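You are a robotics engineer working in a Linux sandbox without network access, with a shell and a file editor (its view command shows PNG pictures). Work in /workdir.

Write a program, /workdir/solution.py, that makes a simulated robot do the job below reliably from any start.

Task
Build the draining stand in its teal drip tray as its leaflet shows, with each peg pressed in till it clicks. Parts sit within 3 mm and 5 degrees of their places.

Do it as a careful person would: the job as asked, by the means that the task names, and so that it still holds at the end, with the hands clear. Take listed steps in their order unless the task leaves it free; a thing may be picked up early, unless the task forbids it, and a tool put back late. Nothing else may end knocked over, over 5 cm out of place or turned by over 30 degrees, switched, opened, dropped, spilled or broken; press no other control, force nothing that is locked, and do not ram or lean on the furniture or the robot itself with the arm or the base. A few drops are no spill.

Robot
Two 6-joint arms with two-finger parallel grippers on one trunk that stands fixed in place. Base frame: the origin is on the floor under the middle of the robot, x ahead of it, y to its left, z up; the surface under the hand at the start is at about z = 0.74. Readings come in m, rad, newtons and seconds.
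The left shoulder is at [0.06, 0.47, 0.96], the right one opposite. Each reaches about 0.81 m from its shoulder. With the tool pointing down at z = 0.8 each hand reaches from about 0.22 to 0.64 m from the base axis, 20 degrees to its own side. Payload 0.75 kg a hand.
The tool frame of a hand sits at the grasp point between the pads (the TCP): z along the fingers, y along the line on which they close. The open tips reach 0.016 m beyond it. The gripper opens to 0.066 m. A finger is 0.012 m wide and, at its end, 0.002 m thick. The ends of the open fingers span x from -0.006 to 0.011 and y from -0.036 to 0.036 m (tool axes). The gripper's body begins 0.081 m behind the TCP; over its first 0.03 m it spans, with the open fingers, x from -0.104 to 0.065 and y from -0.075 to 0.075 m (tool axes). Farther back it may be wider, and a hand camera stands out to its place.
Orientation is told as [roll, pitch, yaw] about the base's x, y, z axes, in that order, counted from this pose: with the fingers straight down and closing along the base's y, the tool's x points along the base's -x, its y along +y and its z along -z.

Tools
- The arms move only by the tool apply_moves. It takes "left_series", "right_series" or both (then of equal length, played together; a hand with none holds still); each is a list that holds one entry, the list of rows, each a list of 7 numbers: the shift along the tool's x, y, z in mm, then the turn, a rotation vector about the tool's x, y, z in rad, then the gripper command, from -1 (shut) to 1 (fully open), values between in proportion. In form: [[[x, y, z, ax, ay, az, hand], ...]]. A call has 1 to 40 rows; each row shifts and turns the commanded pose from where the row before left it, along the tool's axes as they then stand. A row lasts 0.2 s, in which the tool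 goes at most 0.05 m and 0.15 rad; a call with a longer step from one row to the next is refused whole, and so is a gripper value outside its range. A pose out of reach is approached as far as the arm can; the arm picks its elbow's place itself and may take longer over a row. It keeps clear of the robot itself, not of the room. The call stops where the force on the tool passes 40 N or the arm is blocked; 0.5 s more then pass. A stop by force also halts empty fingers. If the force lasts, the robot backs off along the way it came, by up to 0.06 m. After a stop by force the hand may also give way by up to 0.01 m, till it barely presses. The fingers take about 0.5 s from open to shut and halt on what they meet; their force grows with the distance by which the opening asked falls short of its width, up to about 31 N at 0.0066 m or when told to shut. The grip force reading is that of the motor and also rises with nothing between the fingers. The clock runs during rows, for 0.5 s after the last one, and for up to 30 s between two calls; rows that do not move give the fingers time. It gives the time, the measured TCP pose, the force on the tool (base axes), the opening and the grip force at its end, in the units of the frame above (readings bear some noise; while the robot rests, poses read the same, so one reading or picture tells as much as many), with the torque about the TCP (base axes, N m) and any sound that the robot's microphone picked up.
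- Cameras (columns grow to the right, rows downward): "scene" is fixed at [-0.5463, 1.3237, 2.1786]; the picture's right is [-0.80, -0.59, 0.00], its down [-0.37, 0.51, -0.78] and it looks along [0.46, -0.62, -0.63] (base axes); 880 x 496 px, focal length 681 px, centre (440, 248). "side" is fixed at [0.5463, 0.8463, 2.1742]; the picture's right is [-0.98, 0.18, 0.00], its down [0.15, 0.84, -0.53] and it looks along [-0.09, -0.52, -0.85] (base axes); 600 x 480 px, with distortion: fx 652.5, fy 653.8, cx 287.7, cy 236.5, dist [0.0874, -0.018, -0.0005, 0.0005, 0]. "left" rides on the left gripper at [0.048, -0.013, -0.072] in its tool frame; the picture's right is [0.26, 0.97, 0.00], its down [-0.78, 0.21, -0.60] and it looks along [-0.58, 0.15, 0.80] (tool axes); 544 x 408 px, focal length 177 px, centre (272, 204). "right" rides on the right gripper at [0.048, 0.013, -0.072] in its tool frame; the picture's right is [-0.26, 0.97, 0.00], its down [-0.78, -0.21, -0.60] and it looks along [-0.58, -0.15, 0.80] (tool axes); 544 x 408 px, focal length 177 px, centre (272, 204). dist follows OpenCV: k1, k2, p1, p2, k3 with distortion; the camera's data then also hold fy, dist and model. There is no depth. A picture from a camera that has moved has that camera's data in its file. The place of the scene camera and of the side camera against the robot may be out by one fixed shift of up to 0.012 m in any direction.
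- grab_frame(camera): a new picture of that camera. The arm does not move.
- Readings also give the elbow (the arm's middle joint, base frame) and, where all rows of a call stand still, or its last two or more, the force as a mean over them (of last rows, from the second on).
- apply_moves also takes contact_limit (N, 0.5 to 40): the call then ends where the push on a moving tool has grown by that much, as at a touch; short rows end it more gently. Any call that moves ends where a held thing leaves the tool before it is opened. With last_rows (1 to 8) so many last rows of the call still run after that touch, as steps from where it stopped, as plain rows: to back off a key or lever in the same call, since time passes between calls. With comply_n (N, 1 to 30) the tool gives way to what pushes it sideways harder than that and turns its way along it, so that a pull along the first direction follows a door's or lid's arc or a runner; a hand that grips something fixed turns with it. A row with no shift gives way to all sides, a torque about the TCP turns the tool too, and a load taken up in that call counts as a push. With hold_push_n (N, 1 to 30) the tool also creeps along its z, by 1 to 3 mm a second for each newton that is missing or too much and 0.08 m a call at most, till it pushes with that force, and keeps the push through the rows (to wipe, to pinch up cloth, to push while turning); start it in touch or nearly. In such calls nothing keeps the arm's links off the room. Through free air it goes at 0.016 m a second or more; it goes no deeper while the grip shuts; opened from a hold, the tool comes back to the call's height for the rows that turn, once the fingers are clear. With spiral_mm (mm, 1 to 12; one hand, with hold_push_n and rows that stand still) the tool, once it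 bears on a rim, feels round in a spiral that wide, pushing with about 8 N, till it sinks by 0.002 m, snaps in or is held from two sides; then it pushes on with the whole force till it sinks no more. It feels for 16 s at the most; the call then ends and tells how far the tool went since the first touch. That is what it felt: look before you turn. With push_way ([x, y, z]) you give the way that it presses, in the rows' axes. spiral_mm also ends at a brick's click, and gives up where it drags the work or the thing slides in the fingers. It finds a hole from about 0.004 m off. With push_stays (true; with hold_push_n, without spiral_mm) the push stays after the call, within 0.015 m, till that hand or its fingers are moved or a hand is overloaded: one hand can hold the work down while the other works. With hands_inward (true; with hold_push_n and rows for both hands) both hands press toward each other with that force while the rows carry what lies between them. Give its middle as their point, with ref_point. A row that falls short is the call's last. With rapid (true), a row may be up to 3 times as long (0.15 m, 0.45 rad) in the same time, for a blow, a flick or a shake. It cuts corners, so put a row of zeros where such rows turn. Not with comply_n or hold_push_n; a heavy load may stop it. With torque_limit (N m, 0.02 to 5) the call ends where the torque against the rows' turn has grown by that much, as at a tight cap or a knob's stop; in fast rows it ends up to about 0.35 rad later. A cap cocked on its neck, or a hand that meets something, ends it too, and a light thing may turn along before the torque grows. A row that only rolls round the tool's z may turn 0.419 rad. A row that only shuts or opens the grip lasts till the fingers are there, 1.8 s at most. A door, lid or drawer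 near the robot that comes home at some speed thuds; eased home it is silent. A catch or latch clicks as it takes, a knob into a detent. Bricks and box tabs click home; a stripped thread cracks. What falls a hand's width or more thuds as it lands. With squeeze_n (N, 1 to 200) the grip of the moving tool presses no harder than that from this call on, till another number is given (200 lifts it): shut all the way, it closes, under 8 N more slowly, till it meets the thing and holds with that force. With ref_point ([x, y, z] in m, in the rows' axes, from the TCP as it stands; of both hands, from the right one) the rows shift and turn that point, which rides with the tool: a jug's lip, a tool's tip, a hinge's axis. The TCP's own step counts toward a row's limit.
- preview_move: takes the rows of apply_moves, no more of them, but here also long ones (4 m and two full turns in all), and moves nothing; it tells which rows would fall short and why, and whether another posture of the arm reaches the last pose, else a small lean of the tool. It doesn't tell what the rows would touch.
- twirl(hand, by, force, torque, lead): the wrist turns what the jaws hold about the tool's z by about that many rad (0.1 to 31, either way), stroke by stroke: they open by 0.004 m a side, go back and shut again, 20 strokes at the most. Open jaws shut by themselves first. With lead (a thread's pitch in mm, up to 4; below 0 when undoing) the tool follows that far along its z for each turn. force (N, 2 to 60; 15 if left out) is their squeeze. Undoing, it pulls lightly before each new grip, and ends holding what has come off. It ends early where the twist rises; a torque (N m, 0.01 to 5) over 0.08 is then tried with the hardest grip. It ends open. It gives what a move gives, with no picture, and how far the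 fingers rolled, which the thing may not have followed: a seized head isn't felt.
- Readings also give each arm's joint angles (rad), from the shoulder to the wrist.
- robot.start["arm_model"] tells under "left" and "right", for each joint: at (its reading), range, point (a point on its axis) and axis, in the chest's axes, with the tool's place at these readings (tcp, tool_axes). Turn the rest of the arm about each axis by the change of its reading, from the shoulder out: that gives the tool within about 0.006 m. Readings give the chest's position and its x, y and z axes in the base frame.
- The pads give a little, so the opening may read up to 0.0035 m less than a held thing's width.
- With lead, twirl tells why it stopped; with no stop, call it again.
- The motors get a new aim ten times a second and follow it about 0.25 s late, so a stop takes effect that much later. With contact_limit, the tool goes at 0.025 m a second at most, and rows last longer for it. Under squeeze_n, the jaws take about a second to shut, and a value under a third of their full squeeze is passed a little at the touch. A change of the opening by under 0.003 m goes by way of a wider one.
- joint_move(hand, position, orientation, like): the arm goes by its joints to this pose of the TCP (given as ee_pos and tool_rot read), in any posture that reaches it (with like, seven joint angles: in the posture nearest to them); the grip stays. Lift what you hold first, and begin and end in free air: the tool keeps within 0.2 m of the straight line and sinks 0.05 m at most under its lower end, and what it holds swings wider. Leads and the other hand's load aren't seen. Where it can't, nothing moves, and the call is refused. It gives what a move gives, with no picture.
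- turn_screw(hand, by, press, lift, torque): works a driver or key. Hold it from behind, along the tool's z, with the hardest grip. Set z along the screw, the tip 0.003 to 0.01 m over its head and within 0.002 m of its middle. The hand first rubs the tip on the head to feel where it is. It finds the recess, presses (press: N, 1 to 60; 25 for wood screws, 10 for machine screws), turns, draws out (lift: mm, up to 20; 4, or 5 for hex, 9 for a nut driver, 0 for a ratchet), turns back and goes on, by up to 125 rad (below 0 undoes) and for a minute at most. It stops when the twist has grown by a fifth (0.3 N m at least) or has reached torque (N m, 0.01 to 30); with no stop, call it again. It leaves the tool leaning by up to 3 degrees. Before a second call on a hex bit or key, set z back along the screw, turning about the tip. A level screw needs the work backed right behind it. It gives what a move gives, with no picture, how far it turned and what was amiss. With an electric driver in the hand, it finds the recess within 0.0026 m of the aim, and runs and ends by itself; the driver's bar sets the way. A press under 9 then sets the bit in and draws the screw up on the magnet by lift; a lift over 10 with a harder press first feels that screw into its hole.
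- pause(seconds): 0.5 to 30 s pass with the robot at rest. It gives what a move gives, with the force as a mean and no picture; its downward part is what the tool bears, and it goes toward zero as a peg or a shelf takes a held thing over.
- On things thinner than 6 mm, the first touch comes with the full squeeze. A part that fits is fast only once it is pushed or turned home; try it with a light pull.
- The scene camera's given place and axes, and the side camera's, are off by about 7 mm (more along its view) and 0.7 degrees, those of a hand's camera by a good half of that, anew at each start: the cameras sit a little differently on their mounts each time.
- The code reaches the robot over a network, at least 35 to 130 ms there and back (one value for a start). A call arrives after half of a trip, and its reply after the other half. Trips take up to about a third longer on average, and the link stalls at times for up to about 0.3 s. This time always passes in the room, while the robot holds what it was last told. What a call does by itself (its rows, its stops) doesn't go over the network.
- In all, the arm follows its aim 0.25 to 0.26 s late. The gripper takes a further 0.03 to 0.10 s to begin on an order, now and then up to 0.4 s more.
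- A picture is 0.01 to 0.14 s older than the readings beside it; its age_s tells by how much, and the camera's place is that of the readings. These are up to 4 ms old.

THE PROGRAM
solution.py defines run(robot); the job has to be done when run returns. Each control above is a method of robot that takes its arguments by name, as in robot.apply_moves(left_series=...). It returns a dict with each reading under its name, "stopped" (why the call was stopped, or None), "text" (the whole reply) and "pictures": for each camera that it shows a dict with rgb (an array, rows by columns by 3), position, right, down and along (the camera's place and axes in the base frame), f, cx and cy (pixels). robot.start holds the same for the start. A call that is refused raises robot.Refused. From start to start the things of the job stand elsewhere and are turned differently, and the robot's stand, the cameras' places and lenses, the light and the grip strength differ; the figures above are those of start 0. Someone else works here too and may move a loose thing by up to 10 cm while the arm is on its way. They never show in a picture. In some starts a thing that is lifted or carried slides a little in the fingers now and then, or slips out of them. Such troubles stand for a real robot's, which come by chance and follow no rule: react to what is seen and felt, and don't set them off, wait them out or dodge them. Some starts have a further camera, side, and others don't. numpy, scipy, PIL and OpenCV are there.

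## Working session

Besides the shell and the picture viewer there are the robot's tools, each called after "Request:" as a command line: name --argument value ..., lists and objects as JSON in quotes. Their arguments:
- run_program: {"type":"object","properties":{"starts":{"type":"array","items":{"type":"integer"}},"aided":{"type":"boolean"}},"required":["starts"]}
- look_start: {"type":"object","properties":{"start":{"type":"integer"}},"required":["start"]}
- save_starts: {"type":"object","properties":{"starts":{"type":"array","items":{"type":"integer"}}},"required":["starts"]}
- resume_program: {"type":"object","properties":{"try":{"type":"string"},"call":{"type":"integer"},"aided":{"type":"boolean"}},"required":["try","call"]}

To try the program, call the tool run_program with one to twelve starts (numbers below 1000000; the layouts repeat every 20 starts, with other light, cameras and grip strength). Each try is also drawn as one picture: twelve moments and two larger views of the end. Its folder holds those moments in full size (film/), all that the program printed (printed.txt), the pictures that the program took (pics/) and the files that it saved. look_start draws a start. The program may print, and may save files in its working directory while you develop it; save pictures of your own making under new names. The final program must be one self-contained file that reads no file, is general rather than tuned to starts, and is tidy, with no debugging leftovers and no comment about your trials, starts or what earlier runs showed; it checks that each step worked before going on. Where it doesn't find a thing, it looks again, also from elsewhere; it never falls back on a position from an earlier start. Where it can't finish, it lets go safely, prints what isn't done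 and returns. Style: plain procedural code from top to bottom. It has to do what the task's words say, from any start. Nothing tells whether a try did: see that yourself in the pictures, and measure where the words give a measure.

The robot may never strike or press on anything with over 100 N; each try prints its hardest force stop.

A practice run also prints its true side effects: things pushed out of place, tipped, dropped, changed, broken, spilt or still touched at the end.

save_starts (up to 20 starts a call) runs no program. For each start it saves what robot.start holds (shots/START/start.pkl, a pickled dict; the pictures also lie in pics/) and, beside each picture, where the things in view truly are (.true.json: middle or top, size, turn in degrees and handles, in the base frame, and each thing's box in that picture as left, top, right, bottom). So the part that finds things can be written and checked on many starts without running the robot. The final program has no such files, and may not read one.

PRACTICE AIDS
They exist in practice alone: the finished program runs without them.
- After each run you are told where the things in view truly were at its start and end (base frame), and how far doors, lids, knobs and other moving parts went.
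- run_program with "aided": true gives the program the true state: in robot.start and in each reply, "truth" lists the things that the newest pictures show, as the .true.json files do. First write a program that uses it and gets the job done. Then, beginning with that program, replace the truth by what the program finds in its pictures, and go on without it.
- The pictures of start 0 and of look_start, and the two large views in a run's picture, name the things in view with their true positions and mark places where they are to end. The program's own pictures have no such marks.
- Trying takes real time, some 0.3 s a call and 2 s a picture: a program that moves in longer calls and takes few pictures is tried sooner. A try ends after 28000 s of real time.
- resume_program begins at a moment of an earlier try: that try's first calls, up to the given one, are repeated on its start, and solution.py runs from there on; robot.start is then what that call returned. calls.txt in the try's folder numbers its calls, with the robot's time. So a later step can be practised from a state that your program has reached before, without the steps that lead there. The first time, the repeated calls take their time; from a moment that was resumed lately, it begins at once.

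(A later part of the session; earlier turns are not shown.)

```bash
cd /workdir; cat src/p1_geometry.py src/p2_motion.py
```

```text
"""Builds the draining stand in its drip tray: bearers, plate rails, cup rail, long pegs, short pegs.

Both arms first measure their own errors on the tray's outline. Every part is then found by fitting
its edges in the hand cameras' pictures, and looked at again before it is gripped and before it is
set down. A bar counts as placed once it is seen seated, a peg once its click is heard.

Lengths are in metres, angles in radians, and poses are 4 x 4 matrices in the base frame. A thing is
a dict with its 'kind' and 'pose'; a part of the stand also gets its 'slot' when it is set in.
"""
from itertools import permutations

import cv2
import numpy as np
from scipy.spatial import cKDTree
from scipy.spatial.transform import Rotation

HANDS = ('left', 'right')
DOWN = np.diag([-1.0, 1.0, -1.0])
UP = np.array([0.0, 0.0, 1.0])

TABLE = 0.74
MAT = 0.008
WOOD = np.array([1, 0.755, 0.46])

TRAY_SIZE = np.array([0.290, 0.210, 0.014])
TRAY_CORNER = 0.012
TRAY_WALL = np.array([(-0.0003, 0.0135), (0.0, 0.0122), (-0.0022, 0.004)])  # its profile: outward, upward
TRAY_FLOOR = 0.0045
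POCKETS = (-0.105, 0.105)  # the bearers' fenced places, along the tray
POCKET_HALF = np.array([0.0132, 0.0932, 0])
FENCE_TOP = 0.0124
LANES = (-0.062, 0.0, 0.062)  # the rails' places, across the tray

WIDTH = 0.020
NOTCH = 0.021
HOLE_RADIUS = 0.0045
BARS = {
    'bearer': dict(length=0.180, height=0.028, notches=LANES, depth=0.0087, notched=1, holes=()),
    'plate rail': dict(length=0.266, height=0.026, notches=POCKETS, depth=0.007, notched=-1,
                       holes=(-0.066, -0.022, 0.022, 0.066)),
    'cup rail': dict(length=0.266, height=0.026, notches=POCKETS, depth=0.007, notched=-1,
                     holes=(-0.050, 0.050)),
}

PEGS = {'long peg': 0.137, 'short peg': 0.087}
PEG_RADIUS = 0.0065
ROUNDING = 0.002
TENON = 0.012
TENON_RADIUS = 0.004
PEG_FOOT = TABLE + 0.010  # the level of the pegs' tips in their holder

ARMS = {}  # each hand's record
WORLD = {}  # the robot, the things known and lost, and how the job is going


# ---------------------------------------------------------------- poses (single or stacked)

def pose(position=(0, 0, 0), turn=np.eye(3)):
    T = np.zeros(np.broadcast_shapes(np.shape(position)[:-1], turn.shape[:-2]) + (4, 4))
    T[..., :3, :3], T[..., :3, 3], T[..., 3, 3] = turn, position, 1
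    return T


def spin(axis, angles):
    """Rotations about the x, y or z axis (0, 1 or 2)."""
    i, j = (axis + 1) % 3, (axis + 2) % 3
    R = np.zeros(np.shape(angles) + (3, 3))
    R[..., axis, axis], R[..., i, i], R[..., j, j] = 1, np.cos(angles), np.cos(angles)
    R[..., j, i], R[..., i, j] = np.sin(angles), -np.sin(angles)
    return R


def rotation(vector):
    return Rotation.from_rotvec(vector).as_matrix()


def rotation_vector(R):
    return Rotation.from_matrix(R).as_rotvec()


def inverse(T):
    back = np.swapaxes(T[..., :3, :3], -1, -2)
    return pose(-(back @ T[..., :3, 3:])[..., 0], back)


def difference(A, B):
    """Shift and turn that lead from A to B, in A's axes."""
    D = inverse(A) @ B
    return np.concatenate([D[..., :3, 3], rotation_vector(D[..., :3, :3])], -1)


def moved(T, step):
    step = np.array(step, float)
    return T @ pose(step[..., :3], rotation(step[..., 3:]))


def shifted(T, shift):
    return pose(shift) @ T


def carry(T, points):
    offset = T[..., :3, 3] if T.ndim == 2 else T[..., None, :3, 3]
    return np.asarray(points) @ np.swapaxes(T[..., :3, :3], -1, -2) + offset


def size(v):
    return np.linalg.norm(v, axis=-1)


def unit(v):
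    return v / np.maximum(size(v), 1e-12)[..., None]


def heading(T):
    return np.arctan2(T[1, 0], T[0, 0])


def flat_pose(x, y, z, yaw):
    return pose((x, y, z), spin(2, yaw))


# ---------------------------------------------------------------- arms

JOINT_AXES = (2, 1, 1, 0, 1, 0)
TOOL_IN_WRIST = spin(1, np.pi / 2)
EASY_RANGE = np.array([(-1.5, 1.5), (-2.6, -0.2), (0.36, 2.5), (-2.2, 2.2), (0.3, 1.85), (-2.95, 2.95)])
NO_ERRORS = np.zeros(17)
DEAD_BAND = (0.005, 0.0016, 0.0075, 0.003, 0.004, 0.006)  # how far friction holds each joint off its aim
STIFFNESS = np.array([43, 265, 227, 10.4, 37, 10.4])  # N m per radian


def new_arm(start, hand):
    """An arm's record. Its angles count from the arm stretched out ahead. 'errors' holds what the
    readings miss: the base's shift and turn, five joint offsets and the camera's shift and turn."""
    model, picture = start['arm_model'][hand], start['pictures'][hand]
    live = size(np.array(model['axis'])) > 0.5
    points = np.array(model['point'])[live]
    upper, fore, palm = size(np.diff([points[1], points[2], points[4], model['tcp']], axis=0))
    arm = dict(hand=hand, shoulder=points[1] + start['chest position'], lengths=(0, upper, fore, 0, 0, palm),
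               errors=NO_ERRORS, grip=1.0, load=None, live=live, lens=lens_of(picture), gains=colour_gains(picture),
               mount=inverse(read_pose(start, hand)) @ camera_pose(picture),
               band=np.array(DEAD_BAND), doubt=np.tile(np.diag([0.005, 0.002]) ** 2, (6, 1, 1)))
    q = joints_for(arm, pose(np.add(model['tcp'], start['chest position']), np.array(model['tool_axes']).T))
    arm['signs'] = np.sign((np.array(model['axis'])[live] * chain(arm, q)[1]).sum(1))
    arm['zeros'] = q - arm['signs'] * np.array(model['at'])[live]
    take_reading(arm, start)
    arm['aim'] = arm['q'] + lag(arm, arm['q'])[0]
    return arm


def read_pose(reply, hand):
    return pose(reply[hand + '_ee_pos'], Rotation.from_euler('xyz', reply[hand + '_tool_rot']).as_matrix() @ DOWN)


def camera_pose(picture):
    axes = np.array([picture[key] for key in ('right', 'down', 'along')]).T
    return pose(picture['position'], rotation(rotation_vector(axes)))


def lens_of(picture):
    return dict(shape=picture['rgb'].shape[:2], f=picture['f'], centre=np.array([picture['cx'], picture['cy']]) - 0.5)


def colour_gains(picture):
    """The gains that take a camera's colour cast off, going by the table's wood, the reddest thing in view."""
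    colours = cv2.blur(picture['rgb'].astype(np.float32), (5, 5)).reshape(-1, 3) + 1
    colours = colours[colours.max(1) >= 0.5 * np.percentile(colours.max(1), 85)]
    shares = colours / colours[:, :1]
    wood = np.median(shares[shares[:, 2] <= np.percentile(shares[:, 2], 15)], axis=0)
    return np.clip(WOOD / wood, 0.7, 1.4).astype(np.float32)


def take_reading(arm, reply):
    """The joints' angles from the tool's pose, steadied by the coarser angles that are read directly."""
    hand = arm['hand']
    q = joints_for(arm, read_pose(reply, hand), NO_ERRORS)
    counted = arm['signs'] * np.array(reply[hand + '_joint angles'])[arm['live']] + arm['zeros']
    weighted = jacobian(arm, q) * np.repeat([12.0, 2.0], 3)[:, None]
    q = q + np.linalg.solve(weighted.T @ weighted + np.eye(6), np.clip(counted - q, -0.01, 0.01))
    arm.update(q=q, opening=reply[hand + '_grip_width'], force=np.array(reply[hand + '_force']))


def chain(arm, q, errors=None):
    """The tool's pose at joint readings q, with each joint's axis and a point on it."""
    errors = arm['errors'] if errors is None else errors
    q = q + np.r_[0, errors[6:11]]
    R = np.broadcast_to(rotation(errors[3:6]), q.shape[:-1] + (3, 3))
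    point = np.broadcast_to(arm['shoulder'] + errors[:3], q.shape[:-1] + (3,))
    axes, points = [], []
    for i, axis in enumerate(JOINT_AXES):
        axes.append(R[..., axis])
        points.append(point)
        R = R @ spin(axis, q[..., i])
        point = point + arm['lengths'][i] * R[..., 0]
    return pose(point, R @ TOOL_IN_WRIST), np.stack(axes, -2), np.stack(points, -2)


def tool_pose(arm, q=None, errors=None):
    return chain(arm, arm['q'] if q is None else q, errors)[0]


def jacobian(arm, q, point=(0, 0, 0)):
    """How each joint shifts a point of the tool and turns the tool, in the base's axes."""
    tool, axes, pivots = chain(arm, q)
    return np.c_[np.cross(axes, carry(tool, point) - pivots), axes].T


def eye_in_tool(arm, errors=None):
    return moved(arm['mount'], (arm['errors'] if errors is None else errors)[11:])


def joints_for(arm, goal, errors=None):
    """The joint readings, elbow up and wrist bent, that put the tool at the goal if it is in reach."""
    errors = arm['errors'] if errors is None else errors
    _, upper, fore, _, _, palm = arm['lengths']
    goal = inverse(pose(arm['shoulder'] + errors[:3], rotation(errors[3:6]))) @ goal
    x, y, z = np.moveaxis(goal[..., :3, 3] - palm * goal[..., :3, 2], -1, 0)
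    waist = np.arctan2(y, x)
    elbow = np.arccos(np.clip((x * x + y * y + z * z - upper ** 2 - fore ** 2) / (2 * upper * fore), -1, 1))
    shoulder = -np.arctan2(z, np.hypot(x, y)) - np.arctan2(fore * np.sin(elbow), upper + fore * np.cos(elbow))
    W = spin(1, -shoulder - elbow) @ spin(2, -waist) @ goal[..., :3, :3] @ TOOL_IN_WRIST.T
    wrist = (np.arctan2(W[..., 1, 0], -W[..., 2, 0]), np.arccos(np.clip(W[..., 0, 0], -1, 1)),
             np.arctan2(W[..., 0, 1], W[..., 0, 2]))
    return np.stack([waist, shoulder, elbow, *wrist], -1) - np.r_[0, errors[6:11]]


def room(q):
    """How far the joints are from the ends of their easy range; below zero outside it."""
    return np.minimum(q - EASY_RANGE[:, 0], EASY_RANGE[:, 1] - q).min(-1)


# ---------------------------------------------------------------- keeping clear

def finger_points():
    """Points on the surface of the finger at +y, with its inner face at y = 0."""
    points = []
    for z, near, far, thick in FINGER_CUTS:
        across = np.linspace(near, far, 2 + int((far - near) / 0.011))
        points += [(x, thick, z) for x in across] + [(x, y, z) for x in (near, far) for y in (0, thick / 2)]
    return np.c_[points, np.zeros(len(points))]


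# In mm and the tool's axes: a finger's cuts as (z, least x, most x, thickness), and balls as (x, y, z, radius).
FINGER_CUTS = np.array([(16, -4, 9, 3), (8, -6, 11, 5), (0, -8, 12, 10), (-10, -11, 14.5, 14.5),
                        (-20, -16, 16, 20), (-30, -19, 19, 23), (-40, -23, 23, 26.5), (-50, -26, 28, 27),
                        (-60, -22, 22, 30), (-70, -21, 21, 30)]) / 1000
FINGER = finger_points()
FINGER_BALLS = np.array([(2.5, 2, 10, 9), (1, 6, -5, 14), (0, 11, -25, 21), (0, 14, -50, 28)]) / 1000
PALM = np.array([(x, y, -85, 20) for x in (-22, 9) for y in range(-63, 64, 21)]
                + [(47, y, -82, 21) for y in (-13, 13)]
                + [(x, y, -107, 25) for x in (-50, -72, -94) for y in (-14, 14)]
                + [(0, 0, z, 45) for z in (-125, -160, -200)]) / 1000
WIDEST = 0.066
AMPLE = 0.04  # wider gaps than this are not told apart


def hand_balls(opening, finger=FINGER):
    """The hand as balls (x, y, z, radius) in its own axes."""
    finger = finger + (0, opening / 2, 0, 0)
    return np.vstack([finger, finger * (1, -1, 1, 1), PALM])


def load_balls(kind, hold):
    """A held part as balls along its length."""
    low, high = SHAPES[kind]['bounds']
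    axis = np.eye(3)[np.argmax(high - low)]
    radius = PEG_RADIUS if kind in PEGS else 0.016
    line = (low + high) / 2 + np.linspace(-1, 1, 17)[:, None] * axis * ((high - low).max() / 2 - radius / 2)
    return np.c_[carry(hold, line), np.full(len(line), radius)]


def arm_balls(arm, q, balls):
    """Centres and radii of the given balls of the hand and of balls along the arm."""
    tool, _, pivots = chain(arm, q)
    share = np.linspace(0.2, 1, 5)[:, None]
    links = [pivots[..., i:i + 1, :] * (1 - share) + pivots[..., i + 1:i + 2, :] * share for i in (1, 2)]
    return np.concatenate([carry(tool, balls[:, :3]), *links], -2), np.r_[balls[:, 3], np.full(10, 0.05)]


def ball_gaps(centres, radii, other_centres, other_radii):
    squares = ((centres ** 2).sum(-1)[..., :, None] + (other_centres ** 2).sum(-1)[..., None, :]
               - 2 * centres @ np.swapaxes(other_centres, -1, -2))
    return (np.sqrt(np.maximum(squares, 0)) - radii[:, None] - other_radii).min((-1, -2))


def box_gaps(thing, points):
    """How far the points are from the thing; below zero inside it."""
    points, gaps = carry(inverse(thing['pose']), points), np.inf
    for low, high in SHAPES[thing['kind']]['solids']:
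        beyond = np.abs(points - (low + high) / 2) - (high - low) / 2
        gaps = np.minimum(gaps, size(np.maximum(beyond, 0)) + np.minimum(beyond.max(-1), 0))
    return gaps


def corners(thing):
    low, high = SHAPES[thing['kind']]['bounds']
    return carry(thing['pose'], np.where(np.indices((2, 2, 2)).reshape(3, -1).T, high, low))


def room_gaps(tools, balls, things):
    """For each pose of the tool, the least distance of its balls from the table and the things."""
    centres, radii = carry(tools, balls[:, :3]), balls[:, 3]
    low, high = (centres - radii[:, None]).min(1), (centres + radii[:, None]).max(1)
    gaps = np.minimum((centres[..., 2] - radii - MAT * (radii > 0.018)).min(1) - TABLE, AMPLE)
    for thing in things:
        box = corners(thing)
        near = ((low < box.max(0) + AMPLE) & (high > box.min(0) - AMPLE)).all(1)
        if near.any():
            gaps[near] = np.minimum(gaps[near], (box_gaps(thing, centres[near]) - radii).min(1))
    return gaps


def partner(arm):
    return ARMS[HANDS[1 - HANDS.index(arm['hand'])]]


def things_but(*excepted):
    return [thing for thing in WORLD['things'] if not any(thing is other for other in excepted)]


def clearance(arm, q):
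    """For each posture, the least distance of the arm and its load from all else."""
    load = [load_balls(arm['load']['kind'], arm['hold'])] if arm['load'] else []
    gaps = room_gaps(tool_pose(arm, q), np.vstack([hand_balls(arm['opening']), *load]), things_but(arm['load']))
    other = partner(arm)
    own = arm_balls(arm, q, np.vstack([hand_balls(arm['opening'], FINGER_BALLS), *load]))
    between = ball_gaps(*own, *arm_balls(other, other['q'], hand_balls(other['opening'], FINGER_BALLS)))
    behind_elbow = 0.11 + (arm['lengths'][1] * np.cos(q[:, 1]) + 0.06 * np.sin(q[:, 1])) * np.abs(np.sin(q[:, 0]))
    return np.min([gaps, between, behind_elbow], 0)


def joint_line(start, goal):
    return np.linspace(start, goal, 2 + int(np.abs(goal - start).max() / 0.025))


def find_route(arm, goal):
    """The shortest of many routes by the joints that keeps clear, as its corners; or None."""
    start, chance = arm['q'], WORLD['chance']
    ends = np.array([start, goal])
    end_gaps, end_places = clearance(arm, ends), tool_pose(arm, ends)[:, :3, 3]
    if end_gaps[1] < -0.004:
        return None
    raised = [ends - (0, rise, -rise * bend, 0, 0, 0) for rise in (0.1, 0.2, 0.35, 0.5) for bend in (0.0, 0.7)]
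    routes = [[]] + [[via[0]] for via in raised] + [[via[1]] for via in raised] + raised
    for count in (1, 2):
        shares = np.sort(chance.uniform(0, 1, (120, count, 1)), axis=1)
        routes += list(start + shares * (goal - start) + chance.normal(
            (0, -0.3, 0.2, 0, 0, 0), (0.2, 0.2, 0.3, 0.3, 0.3, 0.5), (120, count, 6)))
    routes = [np.array([start, *vias, goal]) for vias in routes if all(room(via) > -0.02 for via in vias)]
    for route in sorted(routes, key=lambda r: size(np.diff(r, axis=0) * (1, 1, 0.7, 0.3, 0.3, 0.2)).sum()):
        path = np.vstack([joint_line(a, b) for a, b in zip(route, route[1:])])
        away = size(tool_pose(arm, path)[:, None, :3, 3] - end_places)
        needed = np.minimum((end_gaps - 0.004 + 0.15 * away).min(1), 0.028)
        if all((clearance(arm, path[part]) > needed[part]).all() for part in (slice(2, None, 5), slice(None))):
            return route
    return None


# ---------------------------------------------------------------- moving

class Trouble(Exception):
    """A step did not work and has to be begun anew."""


RISE = 0.05  # the straight way to a grip and back from it
STRIDE = 0.003  # how far a part is lowered between two readings
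SCATTER = np.array([0.0012, 0.0025, 0.005, 0.003, 0.004, 0.003])  # how far each joint lands off by chance


def lag(arm, q):
    """The joints' sag under the arm's weight, and the half width of their friction's dead band."""
    _, upper, fore, _, _, palm = arm['lengths']
    tool = tool_pose(arm, q)
    upper, fore = upper * np.cos(q[..., 1]), fore * np.cos(q[..., 1] + q[..., 2])
    palm = palm * (tool[..., 0, 2] * np.cos(q[..., 0]) + tool[..., 1, 2] * np.sin(q[..., 0]))
    sag, band = np.zeros(q.shape), np.zeros(q.shape) + arm['band']
    sag[..., 1], sag[..., 2] = -0.055 * upper - 0.028 * fore - 0.020 * palm, -0.035 * fore
    band[..., 1] += 0.03 * (upper + 0.6 * fore + 0.3 * palm)
    return sag, band


def listen(reply):
    WORLD['click'] |= any(sound in reply.get('heard', '') for sound in ('snap', 'click'))
    return reply


def send(arm, steps):
    """Plays steps of the tool (shifts and turns) and takes the readings."""
    rows = np.c_[steps * (1000, 1000, 1000, 1, 1, 1), np.full(len(steps), arm['grip'])]
    reply = listen(WORLD['robot'].apply_moves(**{arm['hand'] + '_series': [rows.tolist()]}))
    for each in ARMS.values():
        take_reading(each, reply)
        if each['load']:
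            each['load']['pose'] = tool_pose(each) @ each['hold']
    hindrance = reply['stopped'] or next((key for key in reply if 'out of reach' in key), None)
    if hindrance:
        arm['aim'] = arm['q'].copy()
        arm['doubt'][:, 0, 0] += 0.008 ** 2
        raise Trouble('the %s arm was stopped: %s' % (arm['hand'], hindrance))


def lose(part):
    """Marks a part as one that has to be looked for."""
    WORLD['things'] = things_but(part)
    WORLD['lost'].append(part)
    part.pop('slot', None)
    part.pop('sunk', None)


def feel_loads():
    """Checks by the fingers' opening that the hands still hold their parts."""
    for arm in ARMS.values():
        if arm['load'] and arm['opening'] < arm['width'] - 0.007:
            part, arm['load'] = arm['load'], None
            lose(part)
            raise Trouble('the %s has slipped out of the fingers' % part['kind'])


def play(arm, aims):
    """Sends the motors through a series of aims, one to a row."""
    poses = tool_pose(arm, np.vstack([arm['aim'], aims]), NO_ERRORS)
    steps = difference(poses[:-1], poses[1:])
    parts = np.ceil(np.maximum(size(steps[:, :3]) / 0.049, size(steps[:, 3:]) / 0.149) + 1e-9).astype(int)
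    steps = np.repeat(steps / parts[:, None], parts, axis=0)
    for first in range(0, len(steps), 40):
        send(arm, steps[first:first + 40])
    arm['aim'] = aims[-1].copy()
    feel_loads()


def follow(arm, path, pace):
    """Leads the arm along a path of postures with its aim ahead by the dead band, and ends with the aim in the
    band's middle, where the joints do not creep. pace is the longest step. Tells which way each joint went last."""
    steps = difference(tool_pose(arm, path[:-1]), tool_pose(arm, path[1:]))
    gone = np.r_[0, np.cumsum(np.maximum(size(steps[:, :3]), 0.3 * size(steps[:, 3:])) + 1e-9)]
    count = 2 + int(np.ceil(gone[-1] / pace))
    ease = np.cumsum(np.minimum(np.minimum(np.arange(count) + 1, count - np.arange(count)), 3))
    shares = np.r_[0, ease / ease[-1], 1, 1, 1]
    stations = np.array([np.interp(shares * gone[-1], gone, joint) for joint in path.T]).T
    ways, turned_at = [np.zeros(6)], path[0]
    for i, station in enumerate(stations[:-1]):
        ahead = stations[min(i + 2, count)] - turned_at
        ways.append(np.where(np.abs(ahead) > SCATTER / 2, np.sign(ahead), ways[-1]))
        turned_at = np.where((station - turned_at) * ways[-1] > 0, station, turned_at)
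    sag, band = lag(arm, stations)
    play(arm, stations + sag + band * (ways[1:] + ways[:1]))
    return ways[-1]


def move(arm, path, pace):
    """Follows a path through free air, and learns each joint's sag and dead band from how far it missed."""
    ways = follow(arm, path, pace)
    far = np.abs(path - path[0]).max()
    for joint in np.flatnonzero(ways):
        doubt = arm['doubt'][joint] + np.diag([0.0004 + min(0.01 * far, 0.004), min(0.002 * far, 0.0005)]) ** 2
        effect = np.array([1, ways[joint]])
        gain = doubt @ effect / (effect @ doubt @ effect + SCATTER[joint] ** 2)
        sag, band = gain * (path[-1, joint] - arm['q'][joint])
        arm['aim'][joint] -= sag
        arm['band'][joint] += band
        arm['doubt'][joint] = doubt - np.outer(gain, effect @ doubt)


def travel(arm, goal):
    """Takes the arm to a posture by a clear route."""
    route = find_route(arm, goal)
    if route is None:
        raise Trouble('the %s arm has no clear route' % arm['hand'])
    for corner in route[1:]:
        move(arm, joint_line(arm['q'], corner), 0.03 if arm['load'] else 0.04)


def straight(arm, goal):
    """The postures on the tool's straight way to the goal."""
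    start = tool_pose(arm)
    way = difference(start, goal)
    path = joints_for(arm, moved(start, np.linspace(0, 1, 2 + int(size(way) / 0.012))[:, None] * way))
    if room(path).min() < min(-0.1, room(path[0]) - 0.02) or np.abs(np.diff(path, axis=0)).max() > 0.3:
        raise Trouble('the way is beyond the %s arm' % arm['hand'])
    return path


def glide(arm, goal, pace=0.008):
    move(arm, straight(arm, goal), pace)


def set_grip(arm, opening):
    arm['grip'] = float(np.clip(2 * opening / WIDEST - 1, -1, 1))
    send(arm, np.zeros((4, 6)))


def bearing(arm):
    """The upward force on the tool, without the share that comes with the elbow's friction."""
    return arm['force'][2] - 0.15 * arm['force'][:2] @ (np.cos(arm['q'][0]), np.sin(arm['q'][0]))


def steering(J):
    """The wrist's steps that shift a point along x and y and turn it about the upright."""
    return np.vstack([np.zeros((3, 3)), np.linalg.inv(J[(0, 1, 5), 3:])])


def lower(arm, goal, point, swing):
    """Lowers a point of the tool toward its goal till it bears on something, and tells how high it then stands.
    The wrist steers it, and wiggles it by swing: along the goal's x and y, and about the upright."""
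    rows = np.arange(1, 15 if any(swing) else 7)[:, None]
    fade = np.minimum(np.minimum(rows, len(rows) - rows) / 2, 1)
    aim, shortfall = None, -0.001
    for _ in range(30):
        now, J = tool_pose(arm) @ point, jacobian(arm, arm['q'], point[:3, 3])
        way = np.kron(np.eye(2), now[:3, :3]) @ difference(now, goal)
        if shortfall > 0.004 and bearing(arm) > 2 or shortfall > 0.008 or way[2] > 0.004:
            break
        wrist, down, band = steering(J), np.linalg.solve(J, (0, 0, -STRIDE, 0, 0, 0)), lag(arm, arm['q'])[1]
        if aim is None:
            aim = arm['aim'] + band * np.clip(down / 0.002, -1, 1) * (np.arange(6) < 3)
        step = down + 0.6 * wrist @ np.clip(way[[0, 1, 5]], (-0.003, -0.003, -0.02), (0.003, 0.003, 0.02))
        phases = 2 * np.pi * (rows / (7.0, 5.3, 9.1) + WORLD['chance'].uniform(size=3))
        swings = np.sin(phases) * fade * swing @ (wrist @ spin(2, heading(goal))).T
        lead = band * np.clip(np.gradient(swings, axis=0) / 0.003, -1, 1) * (rows < len(rows))
        play(arm, aim + step * np.minimum(rows / (len(rows) - 2), 1) + swings + lead)
        aim = arm['aim']
        shortfall = max(0, 0.8 * shortfall + STRIDE - (now - tool_pose(arm) @ point)[2, 3])
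    return -way[2]


def press(arm, point, spot, hardest):
    """Pushes a point of the tool down harder and harder till a click is heard, while the wrist steers it over a spot.
    What does not give way is pushed only lightly. Tells how high above the spot the point has ended."""
    posture, start, steered = arm['q'].copy(), carry(tool_pose(arm), point), np.zeros(6)
    J = jacobian(arm, posture, point)
    sag, band = lag(arm, posture)
    per_newton = -J[2] / STIFFNESS * (1, 1, 1, 0.5, 0.5, 0.5)
    for force in range(7, hardest + 1, 3):
        now = carry(tool_pose(arm), point)
        note('  press', force, (now - spot) * 1000, 'F', bearing(arm), WORLD['click'])
        height = (now - spot)[2]
        if WORLD['click'] or size((now - spot)[:2]) > 0.012 or height < -0.005 or force > 13 and height > IN_HOLE:
            break
        steered += 0.6 * steering(J)[:, :2] @ np.clip((spot - now)[:2], -0.003, 0.003)
        sunk = np.linalg.solve(J, (0, 0, (now - start)[2], 0, 0, 0))
        aim = posture + sunk + sag + band * (np.arange(6) == 1) + force * per_newton + steered
        play(arm, np.vstack([(arm['aim'] + aim) / 2, np.tile(aim, (3, 1))]))
    height = (carry(tool_pose(arm), point) - spot)[2]
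    ease_off(arm)
    return height


def ease_off(arm):
    play(arm, np.tile(arm['q'] + lag(arm, arm['q'])[0], (3, 1)))


def back_off(arm):
    """Takes the hand out of close quarters by the clearest of a few straight ways."""
    tool, ways = tool_pose(arm), []
    inward = unit((arm['shoulder'] - tool[:3, 3]) * (1, 1, 0))
    for way in (UP, -tool[:3, 2], unit(UP - tool[:3, 2]), unit(2 * UP + inward), inward):
        path = joints_for(arm, shifted(tool, np.linspace(0, RISE, 11)[:, None] * way))
        if room(path).min() > min(-0.1, room(path[0]) - 0.02) and np.abs(np.diff(path, axis=0)).max() < 0.3:
            gaps = clearance(arm, path)
            ways.append((gaps.mean() + 4 * gaps[1:].min() + 0.004 * (way is UP), path))
    if ways and clearance(arm, arm['q'][None])[0] < 0.015:
        move(arm, max(ways, key=lambda way: way[0])[1], 0.008)
```

```bash
cd /workdir; cat src/p7_grips.py src/p9_job.py
```

```text
# ---------------------------------------------------------------- choosing grips

PAD = np.array([0.0025, 0, 0.008])  # the middle between the pads, in the tool's axes
SPARE = 0.012  # how much wider than a part the fingers open
NEARLY_SHUT = 0.003  # their opening for pressing and pushing
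GRIP = np.dtype([('pose', float, (4, 4)), ('width', float), ('cost', float)])


def tip_reach(lean):
    """How far the fingertips reach below the middle of the pads when the hand leans."""
    return 0.008 * np.cos(lean) + 0.0065 * abs(np.sin(lean))


def bar_grips(height, holes, **_):
    """Grips from each face of a bar, clear of its notches; the more central and upright, the cheaper."""
    offsets = np.arange(-0.08, 0.081, 0.02) if holes else (-0.081, -0.031, 0.031, 0.081)
    for face in range(4):
        half, width = (WIDTH / 2, height) if face % 2 else (height / 2, WIDTH)
        tips = 0.020 if holes and face % 2 == 0 else 0.016
        for offset in offsets:
            for lean in np.radians(np.arange(-40, 41, 10)):
                at_pads = pose((offset, 0, half - tips + tip_reach(lean)), spin(1, lean) @ DOWN)
                yield pose(turn=spin(0, face * np.pi / 2)) @ at_pads, width, (offset / 0.09) ** 2 + (lean / 0.9) ** 2


def peg_grips(length):
    """Grips along a peg's shaft; the cheapest lean so that the camera sees its tip."""
    for depth in np.arange(0.012, length - TENON - 0.008, 0.012):
        for lean in np.radians([0, -10, -20, -30, -45, -60, -90, 10, 60, 90]):
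            aside = np.sign(lean) * (tip_reach(np.pi / 2 - abs(lean)) - 0.0045) * (abs(lean) > 0.7)
            at_pads = pose((aside, 0, length - depth), spin(1, lean) @ DOWN)
            yield at_pads, 2 * PEG_RADIUS, ((depth - 0.030) / 0.04) ** 2 + ((lean + 0.4) / 0.8) ** 2 + 0.5 * (lean > 0)


def all_grips(kind):
    """The ways to hold a part: the tool's pose in the part's axes, the width gripped and a cost."""
    grips = np.array(list(bar_grips(**BARS[kind]) if kind in BARS else peg_grips(PEGS[kind])), GRIP)
    grips['pose'] = grips['pose'] @ pose(-PAD)
    gaps = box_gaps(dict(kind=kind, pose=np.eye(4)), carry(grips['pose'], PALM[:, :3])) - PALM[:, 3]
    return grips[gaps.min(1) > 0.006]


def fingertip(turn):
    """The point of the shut fingers that is lowest when the tool is turned so."""
    return pose((0.0025 - 0.0055 * np.clip(turn[2, 0] / 0.14, -1, 1), 0, 0.016))


def peg_presses(length):
    for lean in np.radians([0, -10, -20, -30, -45, 10, 20, 30]):
        turn = spin(1, lean) @ DOWN
        yield pose((0, 0, length), turn) @ inverse(fingertip(turn)), 0.0, (lean / 0.5) ** 2


def bar_pushes(length, **_):
    """Poses of the fingertips just off a bar's end face."""
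    for lean in np.radians(np.arange(-30, 31, 10)):
        for turn in spin(1, lean) @ spin(2, np.array([0, np.pi])) @ DOWN:
            at_pads = pose((-length / 2 - 0.018, 0, 0.003 + tip_reach(lean)), turn)
            yield at_pads @ pose(-PAD), NEARLY_SHUT - SPARE, (lean / 0.7) ** 2


GRIPS = {kind: all_grips(kind) for kind in (*BARS, *PEGS)}
PRESSES = {kind: np.array(list(peg_presses(length)), GRIP) for kind, length in PEGS.items()}
PUSHES = {kind: np.array(list(bar_pushes(**sizes)), GRIP) for kind, sizes in BARS.items()}


def like_turns(kind, count=24):
    """The turns that leave a part looking the same."""
    return pose(turn=spin(2, np.linspace(0, 2 * np.pi, count if kind in PEGS else 2, endpoint=False)))


def poor_sight(arm, tools, peg, others):
    """For each pose of the tool, a cost if the camera would see this peg along its rail or behind another peg."""
    eyes, shares = (tools @ eye_in_tool(arm))[:, None, :3, 3], np.linspace(0.2, 0.9, 8)[:, None]
    line = eyes * shares + carry(peg['pose'], TENON * UP) * (1 - shares)
    along = unit((eyes[:, 0] - peg['pose'][:3, 3])[:, :2]) @ WORLD['tray']['pose'][:2, 0]
    in_the_way = sum(box_gaps(other, line).min(1) < 0.008 for other in others if other['kind'] in PEGS)
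    return 0.5 * along ** 8 + 1.2 * (in_the_way > 0)


def rate_rest(arm, thing, grips, others):
    """For each grip on a thing at rest, the cost and the tool's pose, in the best of the like turns."""
    tools = thing['pose'] @ like_turns(thing['kind'])[:, None] @ grips['pose']
    q = joints_for(arm, tools)
    ease = np.minimum(room(q), room(joints_for(arm, shifted(tools, RISE * UP))) + 0.03)
    gaps = np.zeros(ease.shape)
    for width in set(grips['width']):
        test = (ease > 0.02) & (grips['width'] == width) & (tools[..., 2, 2] < -0.4)
        if test.any():
            gaps[test] = np.min([room_gaps(shifted(tools[test], rise * UP), hand_balls(width + SPARE), others)
                                 for rise in (0, RISE / 3, RISE)], 0)
    costs = grips['cost'] + np.exp(-np.abs(ease) / 0.1) + 0.1 * q[..., 3] ** 2 + 2 * np.exp(-np.abs(gaps) / 0.003)
    costs += np.exp((0.6 - q[..., 2]) / 0.25) + WORLD['chance'].uniform(0, 0.5 * WORLD['setbacks'], costs.shape)
    costs[gaps < 0.0005] = np.inf
    if thing['kind'] in PEGS and thing['pose'][2, 3] > PEG_FOOT + 0.015:
        costs[gaps > 0] += poor_sight(arm, tools[gaps > 0], thing, others)
    best = costs.argmin(0), np.arange(len(grips))
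    return costs[best], tools[best]


def meeting_poses(kind):
    """Poses of a part in the free air between the two shoulders."""
    chance = np.random.default_rng(0)
    middles = chance.uniform((0.30, -0.08, 0.92), (0.44, 0.08, 1.0), (4000, 3))
    turns = Rotation.from_quat(chance.normal(size=(4000, 4))).as_matrix()
    poses = pose(middles, turns) @ pose(-np.mean(SHAPES[kind]['bounds'], 0))
    poses = poses[np.abs(turns[:, 2, 0]) < (0.4 if kind in BARS else 1)][:1200]
    return poses[room_gaps(poses, load_balls(kind, np.eye(4)), WORLD['things']) >= AMPLE]


def rate_handover(giver, kind, given, taken):
    """For each pair of grips, the cost of a handover, the part's pose for it and the taker's grip on it."""
    meetings = meeting_poses(kind)
    taken = (like_turns(kind, 4)[:, None] @ taken['pose']).reshape(-1, 4, 4), len(taken)
    eases = []
    for arm, grips in ((giver, given['pose']), (partner(giver), taken[0])):
        tools = meetings @ grips[:, None]
        q = joints_for(arm, tools)
        ease = np.minimum(np.minimum(room(q), 0.35), 0.5 * (-0.3 - tools[..., 2, 2])) - 0.04 * q[..., 3] ** 2
        eases.append(ease.astype(np.float32))
    balls = hand_balls(0.034, FINGER_BALLS)
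    centres = carry(taken[0], balls[:, :3])
    costs, where = [], []
    for grip, ease in zip(given['pose'], eases[0]):
        both = np.minimum(ease, eases[1])
        gaps = ball_gaps(centres, balls[:, 3], carry(grip, balls[:, :3]), balls[:, 3])
        cost = 1 + np.exp(-np.abs(both.max(1)) / 0.1) + 2 * np.exp(-np.abs(gaps) / 0.015)
        costs.append(np.where((both.max(1) > 0.05) & (gaps > 0.008), cost, np.inf))
        where.append(both.argmax(1))
    costs, where = np.array(costs), np.array(where)
    best = costs.reshape(len(given), -1, taken[1]).argmin(1) * taken[1] + np.arange(taken[1])
    return np.take_along_axis(costs, best, 1), meetings[np.take_along_axis(where, best, 1)], taken[0][best]


def cheapest(costs, count):
    order = np.argsort(costs)[:count]
    return order[np.isfinite(costs[order])]


def blocked(part, target):
    """Whether some loose part lies where this one is to be set down."""
    line = np.vstack([load_balls(part['kind'], shifted(target, rise * UP))[:, :3] for rise in (0, 0.025)])
    loose = [other for other in things_but(part) if other['kind'] in GRIPS and 'slot' not in other]
    return any(box_gaps(other, line).min() < 0.011 for other in loose)


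def rate_onward(arm, part, grips, target, handovers):
    """For each grip, the least cost of bringing the part to the target, and the handover to begin with, if any."""
    firsts = [None] * len(grips)
    if blocked(part, target):
        return np.full(len(grips), np.inf), firsts
    costs = rate_rest(arm, dict(part, pose=target), grips, things_but(part))[0]
    if handovers and len(grips):
        next_grips = GRIPS[part['kind']]
        onward = rate_onward(partner(arm), part, next_grips, target, handovers - 1)[0]
        best = cheapest(onward, 40)
        if len(best):
            ways, meetings, taken = rate_handover(arm, part['kind'], grips, next_grips[best])
            ways += onward[best]
            for i, j in enumerate(ways.argmin(1)):
                if ways[i, j] < costs[i]:
                    costs[i], firsts[i] = ways[i, j], (meetings[i, j], taken[i, j], next_grips['width'][best[j]])
    return costs, firsts


def plan_pick(parts):
    """The cheapest pick, as part, arm, the tool's pose and the width gripped; or None. A peg's grip should also
    serve for the other holes that it may have to try."""
    for handovers in range(4):
        plans = [(np.inf,)]
        for part in parts:
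            grips, covered = GRIPS[part['kind']], blocked(part, shifted(part['pose'], 0.01 * UP))
            for arm in ARMS.values():
                costs, tools = rate_rest(arm, part, grips, things_but(part))
                best = cheapest(costs, 40)
                if len(best):
                    onward = np.array([rate_onward(arm, part, grips[best], target, handovers)[0]
                                       for target in targets_for(part).values()])
                    total = costs[best] + onward.min(0) + 4 * covered
                    fallback = np.minimum(onward, 6).max(0) * (part['kind'] in PEGS)
                    i = np.argmin(total + fallback)
                    plans.append((total[i], part, arm, tools[best[i]], grips['width'][best[i]]))
        cost, *plan = min(plans, key=lambda plan: plan[0])
        if cost < (np.inf if handovers else 2.5):
            note('PLAN', plan[0]['kind'], plan[0].get('number'), plan[1]['hand'], 'cost', cost, 'handovers', handovers)
            return plan
    return None


def grip_cost(parts, bar, shift):
    """The cost of the best grip on any of the parts, were a bar shifted."""
    pushed = dict(bar, pose=shifted(bar['pose'], shift))
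    cases = [(pushed, things_but(bar)) if part is bar else (part, things_but(part, bar) + [pushed]) for part in parts]
    return min(rate_rest(arm, part, GRIPS[part['kind']], others)[0].min()
               for part, others in cases for arm in ARMS.values())


def open_pushes(arm, bar):
    """The pushes along its length that the arm can give a bar, as cost, the tool's first pose and the shift."""
    along, others, lengths = bar['pose'][:3, 0], things_but(bar), np.arange(0.015, 0.16, 0.015)
    upright = pose(middle(bar), spin(2, heading(bar['pose'])) @ spin(1, -np.arcsin(along[2])))
    costs, tools = rate_rest(arm, dict(bar, pose=upright), PUSHES[bar['kind']], others)
    for way in np.outer((1, -1), unit(along * (1, 1, 0))):
        shifts = lengths[:, None] * way
        places = shifted(bar['pose'], shifts)
        free = room_gaps(shifted(places, 0.015 * way), load_balls(bar['kind'], np.eye(4)), others) > -0.008
        free &= (np.abs(places[:, :2, 3] - (0.5, 0.06)) < (0.17, 0.46)).all(1)
        behind = np.where((middle(bar) - tools[:, :3, 3]) @ way > 0, costs, np.inf)
        reached = 0
        for i in cheapest(behind, 6):
            path = shifted(tools[i], shifts + 0.01 * way)
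            clear = free & (room_gaps(path, hand_balls(NEARLY_SHUT), others) > 0)
            clear &= (room(joints_for(arm, np.array([path, shifted(path, RISE * UP)]))) > 0).all(0)
            for shift in shifts[reached:np.cumprod(clear).sum()]:
                reached += 1
                yield costs[i] + 15 * size(shift), tools[i], shift


def plan_push(parts):
    """The cheapest push that lets the fingers get round one of the parts, as bar, arm, the tool's pose and shift."""
    plans, now = [(np.inf,)], grip_cost(parts, parts[0], np.zeros(3))
    for bar in things_but(*placed().values()):
        if bar['kind'] in BARS and any(box_gaps(bar, middle(part)) < 0.1 for part in parts):
            for arm in ARMS.values():
                for cost, tool, shift in open_pushes(arm, bar):
                    then = grip_cost(parts, bar, shift)
                    if then < now - 0.5:
                        plans.append((cost + then, bar, arm, tool, shift))
    cost, *plan = min(plans, key=lambda plan: plan[0])
    if not np.isfinite(cost):
        raise Trouble('no hand can bring a %s to its place' % parts[0]['kind'])
    note('PUSH', plan[0]['kind'], plan[1]['hand'], plan[3] * 1000, 'cost', cost)
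    return plan


# ---------------------------------------------------------------- finding things, and finding them again

def look_over(points, count):
    """Pictures of the points, taken by the nearer arms from above all that may stand on the table."""
    views = []
    for arm in ARMS.values():
        near = points[size(points - arm['shoulder']) < size(points - partner(arm)['shoulder']) + 0.1]
        if len(near) > 0.3 * len(points):
            park(partner(arm))
            views += survey(arm, near, max(3, round(count * len(near) / len(points))), 0.925)
    if not views:
        raise Trouble('no hand can get a view')
    return views


def around(thing, reach):
    x, y, _ = middle(thing)
    return table_points((max(x - reach, 0.22), min(x + reach, 0.72)), (max(y - reach, -0.52), min(y + reach, 0.6)))


def find_tray_again():
    """Looks anew for the tray, and at what lies in and around it."""
    tray = WORLD['tray']
    views = look_over(around(tray, 0.2), 5)
    fits = []
    for guess in filter(None, (dict(tray), spot_tray(views))):
        set_tray(nearest_like(tray, guess['pose']))
        fits.append(fit(tray, views, PUSHED, (12, 8, 4, 2, 2), WORLD['things'], seated_bars()))
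    set_tray(max(fits, key=lambda found: found['met'])['pose'])
    see_stand(views)
    tray['doubted'] = False
    locate(views)


def miss_bars(views):
    """Takes as lost the loose bars that are not where the nearer pictures should show them."""
    for bar in things_but(*placed().values(), *(arm['load'] for arm in ARMS.values())):
        if bar['kind'] in BARS:
            near = [view for view in views if size(view['pose'][:3, 3] - middle(bar)) < 0.33]
            found = fit_resting(bar, best_views(bar, near, 5), things_but(bar))
            note('REVIEW', bar['kind'], middle(bar) * 1000, found['met'], found['marks'])
            if found['marks'] > 100 and found['met'] < 0.5:
                lose(bar)


def locate(views):
    """Finds in the pictures what is lost: pegs that stand in the holder or in a hole, and parts that lie about."""
    def wanted():
        return [part['kind'] for part in WORLD['lost']]

    def take(found):
        for each in found:
            alike = [part for part in WORLD['lost'] if part['kind'] == each['kind']]
            part = min(alike, key=lambda part: size(middle(part) - middle(each)) if 'pose' in part else 9)
            part.update(pose=each['pose'], sunk=each.get('sunk'))
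            WORLD['lost'] = [other for other in WORLD['lost'] if other is not part]
            WORLD['things'].append(part)
            note('FOUND', part['kind'], middle(part) * 1000, 'met', each['met'], 'merit', merit(each), 'up', part['pose'][2, :3] * 10)
            if part['sunk'] and hole_under(part) is not None:
                settle(part, hole_under(part))

    miss_bars(views)
    if any(kind in PEGS for kind in wanted()):
        holes = [shifted(slot_pose(slot), 0.003 * UP) for kind in set(wanted()) & set(PEGS) for slot in free_slots(kind)
                 if SLOTS[slot]['on'][0] in placed()]
        take(find_standing_pegs(views, wanted(), WORLD['things'], holes))
    if wanted():
        take(find_lying(views, wanted(), WORLD['things']))


def number_pegs():
    """Numbers the pegs row by row toward the long ones, and notes where their holder stands."""
    pegs = [thing for thing in WORLD['things'] if thing['kind'] in PEGS]
    feet = np.array([peg['pose'][:2, 3] for peg in pegs])
    centre = feet.mean(0)
    along = np.linalg.svd(feet - centre)[2][0]
    along *= np.sign(sum((foot - centre) @ along for foot, peg in zip(feet, pegs) if peg['kind'] == 'long peg'))
    order = np.argsort((feet - centre) @ (along + 0.4 * along[::-1] * (1, -1)))
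    for number, i in enumerate(order):
        pegs[i]['number'] = number
    WORLD['things'].append(dict(kind='holder', pose=flat_pose(*centre, TABLE, np.arctan2(along[1], along[0]))))


def find_lost():
    """Looks for what is lost round where it was last and, if that has failed, all over the table."""
    part = WORLD['lost'][0]
    near = 'pose' in part and WORLD['streak'] % 3 != 2
    points = around(part, 0.2) if near else table_points((0.22, 0.72), (-0.52, 0.6))
    views = look_over(points, 7 if near else 16)
    if near and size(middle(part) - middle(WORLD['tray'])) < 0.2:
        see_stand(views)
    locate(views)
    if any(other is part for other in WORLD['lost']):
        raise Trouble('the %s is not found' % part['kind'])


def find_load(arm):
    """Looks at the held part anew and, if that has failed, with the tray behind it."""
    arm['hold'] = squared(arm['load'], arm['hold'])
    views = survey(arm, around(WORLD['tray'], 0.05), 1, 0.93) if WORLD['streak'] > 1 else []
    see_load(arm, views[0] if views else look(arm))


def get_ready():
    """Finds the tray, measures the arms on it and looks over the table."""
    robot, platform = WORLD['robot'], dict(kind='platform', pose=pose((0, 0, TABLE)))
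    unseen = [dict(kind='unseen back', pose=pose((0.62, 0, TABLE), spin(1, 0.3))),
              dict(kind='unseen side', pose=platform['pose'])]
    WORLD['things'] = [platform, *unseen]
    tray = spot_tray([make_view(robot.grab_frame(camera=name)['pictures'][name]) for name in robot.start['pictures']])
    tray = tray or spot_tray(look_over(table_points((0.22, 0.72), (-0.4, 0.4)), 6))
    if tray is None:
        raise Trouble('the tray is not found')
    unseen[0]['pose'][0, 3] = corners(tray)[:, 0].max() + 0.04
    WORLD['things'].append(tray)
    views = calibrate(tray)
    if tray['pose'][:3, 1] @ (tray['pose'][:3, 3] - ARMS['right']['shoulder']) < 0:
        tray['pose'] = tray['pose'] @ pose(turn=spin(2, np.pi))
    views += survey(ARMS['right'], table_points((0.24, 0.68), (-0.48, -0.05)), 6, 0.9)
    park(ARMS['right'])
    views += survey(ARMS['left'], table_points((0.22, 0.70), (-0.1, 0.58)), 10)
    WORLD.update(tray=tray, things=[platform, tray, find_leaflet(views) or unseen[0]],
                 lost=[dict(kind=slot['kind'], tried=[]) for slot in SLOTS])
    locate(views)


# ---------------------------------------------------------------- the job

MOST_STEPS = 150
MOST_SETBACKS = 14


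def next_step():
    """Does whatever is due next, going by what is known of the table."""
    if 'tray' not in WORLD:
        return get_ready()
    kind = SLOTS[unfinished()[0]]['kind']
    loaded = [arm for arm in ARMS.values() if arm['load']]
    unchecked = [part for part in placed().values() if part.get('unchecked')]
    unpressed = [part for slot, part in placed().items() if slot in unfinished()]
    if WORLD['tray'].get('doubted'):
        find_tray_again()
    elif loaded and WORLD['streak'] > 3:
        put_down(loaded[0])
    elif loaded:
        if WORLD['streak']:
            find_load(loaded[0])
        arm, slot = bring(loaded[0], targets_for(loaded[0]['load']))
        (place_peg if SLOTS[slot]['kind'] in PEGS else place_bar)(arm, slot)
    elif WORLD['lost']:
        find_lost()
    elif not any(thing['kind'] == 'holder' for thing in WORLD['things']):
        number_pegs()
    elif unchecked:
        check_bar(unchecked[0], look_over(around(unchecked[0], 0.1), 3))
    elif unpressed:
        press_home(unpressed[0])
    else:
        parts = [thing for thing in WORLD['things'] if thing['kind'] == kind and 'slot' not in thing]
        if kind in PEGS:
            parts = [sorted(parts, key=lambda peg: peg['number'])[WORLD['setbacks'] // 3 % len(parts)]]
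        plan = plan_pick(parts)
        if plan:
            pick(*plan)
        else:
            push(*plan_push(parts))


def recover():
    """Brings both hands to a safe state after a step has failed. A peg that may stick in a hole is left there."""
    feel_loads()
    for arm in ARMS.values():
        if arm['load'] and arm['load']['kind'] in PEGS and hole_under(arm['load']) is not None:
            arm['load']['clicked'] = WORLD['click']
            release(arm, hole_under(arm['load']))
        elif not arm['load'] and arm['opening'] > 0.005:
            set_grip(arm, (arm['grip'] + 1) * WIDEST / 2)
    for arm in sorted(ARMS.values(), key=lambda arm: arm['load'] is not None):
        back_off(arm)


def put_down(arm):
    """Sets the held part down where it was first picked up or, failing that, straight below."""
    part = arm['load']
    over_home = attempt(bring, arm, {'home': part['home']})
    for arm in ARMS.values():
        if arm['load']:
            tools = shifted(tool_pose(arm), np.arange(0, 0.3, 0.005)[:, None] * -UP)
            clear = np.cumprod(clearance(arm, joints_for(arm, tools)) > 0.005)
            glide(arm, tools[max(clear.sum() - 1, 0)])
            goal = nearest_like(part, part['home']) if over_home else shifted(part['pose'], -0.06 * UP)
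            lower(arm, goal, arm['hold'], (0.002, 0.002, 0))
            let_go(arm)
            back_off(arm)
            lose(part)


def attempt(step, *arguments):
    """Tells whether a step went through; if not, prints why."""
    try:
        step(*arguments)
        return True
    except (Trouble, WORLD['robot'].Refused, ValueError, LookupError) as trouble:
        print('Setback:', trouble)
        return False


def inspect():
    """Looks at the stand from a few places and checks that every part is in its place."""
    views = look_over(around(WORLD['tray'], 0.12), 4)
    tray = see_stand(views)
    for slot, part in placed().items():
        found = fit_resting(part, views, things_but(part))
        note('FINAL', slot, misfit(found, tray @ SLOTS[slot]['seat']) * 1000)
        if found['met'] < 0.4 or misfit(found, tray @ SLOTS[slot]['seat']) > 0.005:
            raise Trouble('a %s is not seen in its place' % part['kind'])


def run(robot):
    """Does step after step till the stand is built, or till many setbacks have come with no part gained."""
    WORLD.clear()
    WORLD.update(robot=robot, chance=np.random.default_rng(1), things=[], lost=[], click=False, setbacks=0, streak=0)
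    ARMS.update({hand: new_arm(robot.start, hand) for hand in HANDS})
    work()


def work():
    for _ in range(MOST_STEPS):
        left = len(unfinished())
        if left == 0 or WORLD['setbacks'] > MOST_SETBACKS:
            break
        if attempt(next_step):
            WORLD.update(streak=0, setbacks=0 if len(unfinished()) < left else WORLD['setbacks'])
        else:
            WORLD.update(streak=WORLD['streak'] + 1, setbacks=WORLD['setbacks'] + 1)
            if not attempt(recover):
                attempt(recover)
    for arm in ARMS.values():
        if arm['load']:
            attempt(put_down, arm)
    if unfinished():
        print('Not done:', ', '.join(SLOTS[slot]['kind'] for slot in unfinished()))
    elif attempt(inspect) or attempt(inspect):
        print('The stand is built, and every peg has clicked.')
    else:
        print('Every part is set in and every peg has clicked, but not all are seen in their places.')
    for arm in ARMS.values():
        attempt(park, arm)
```

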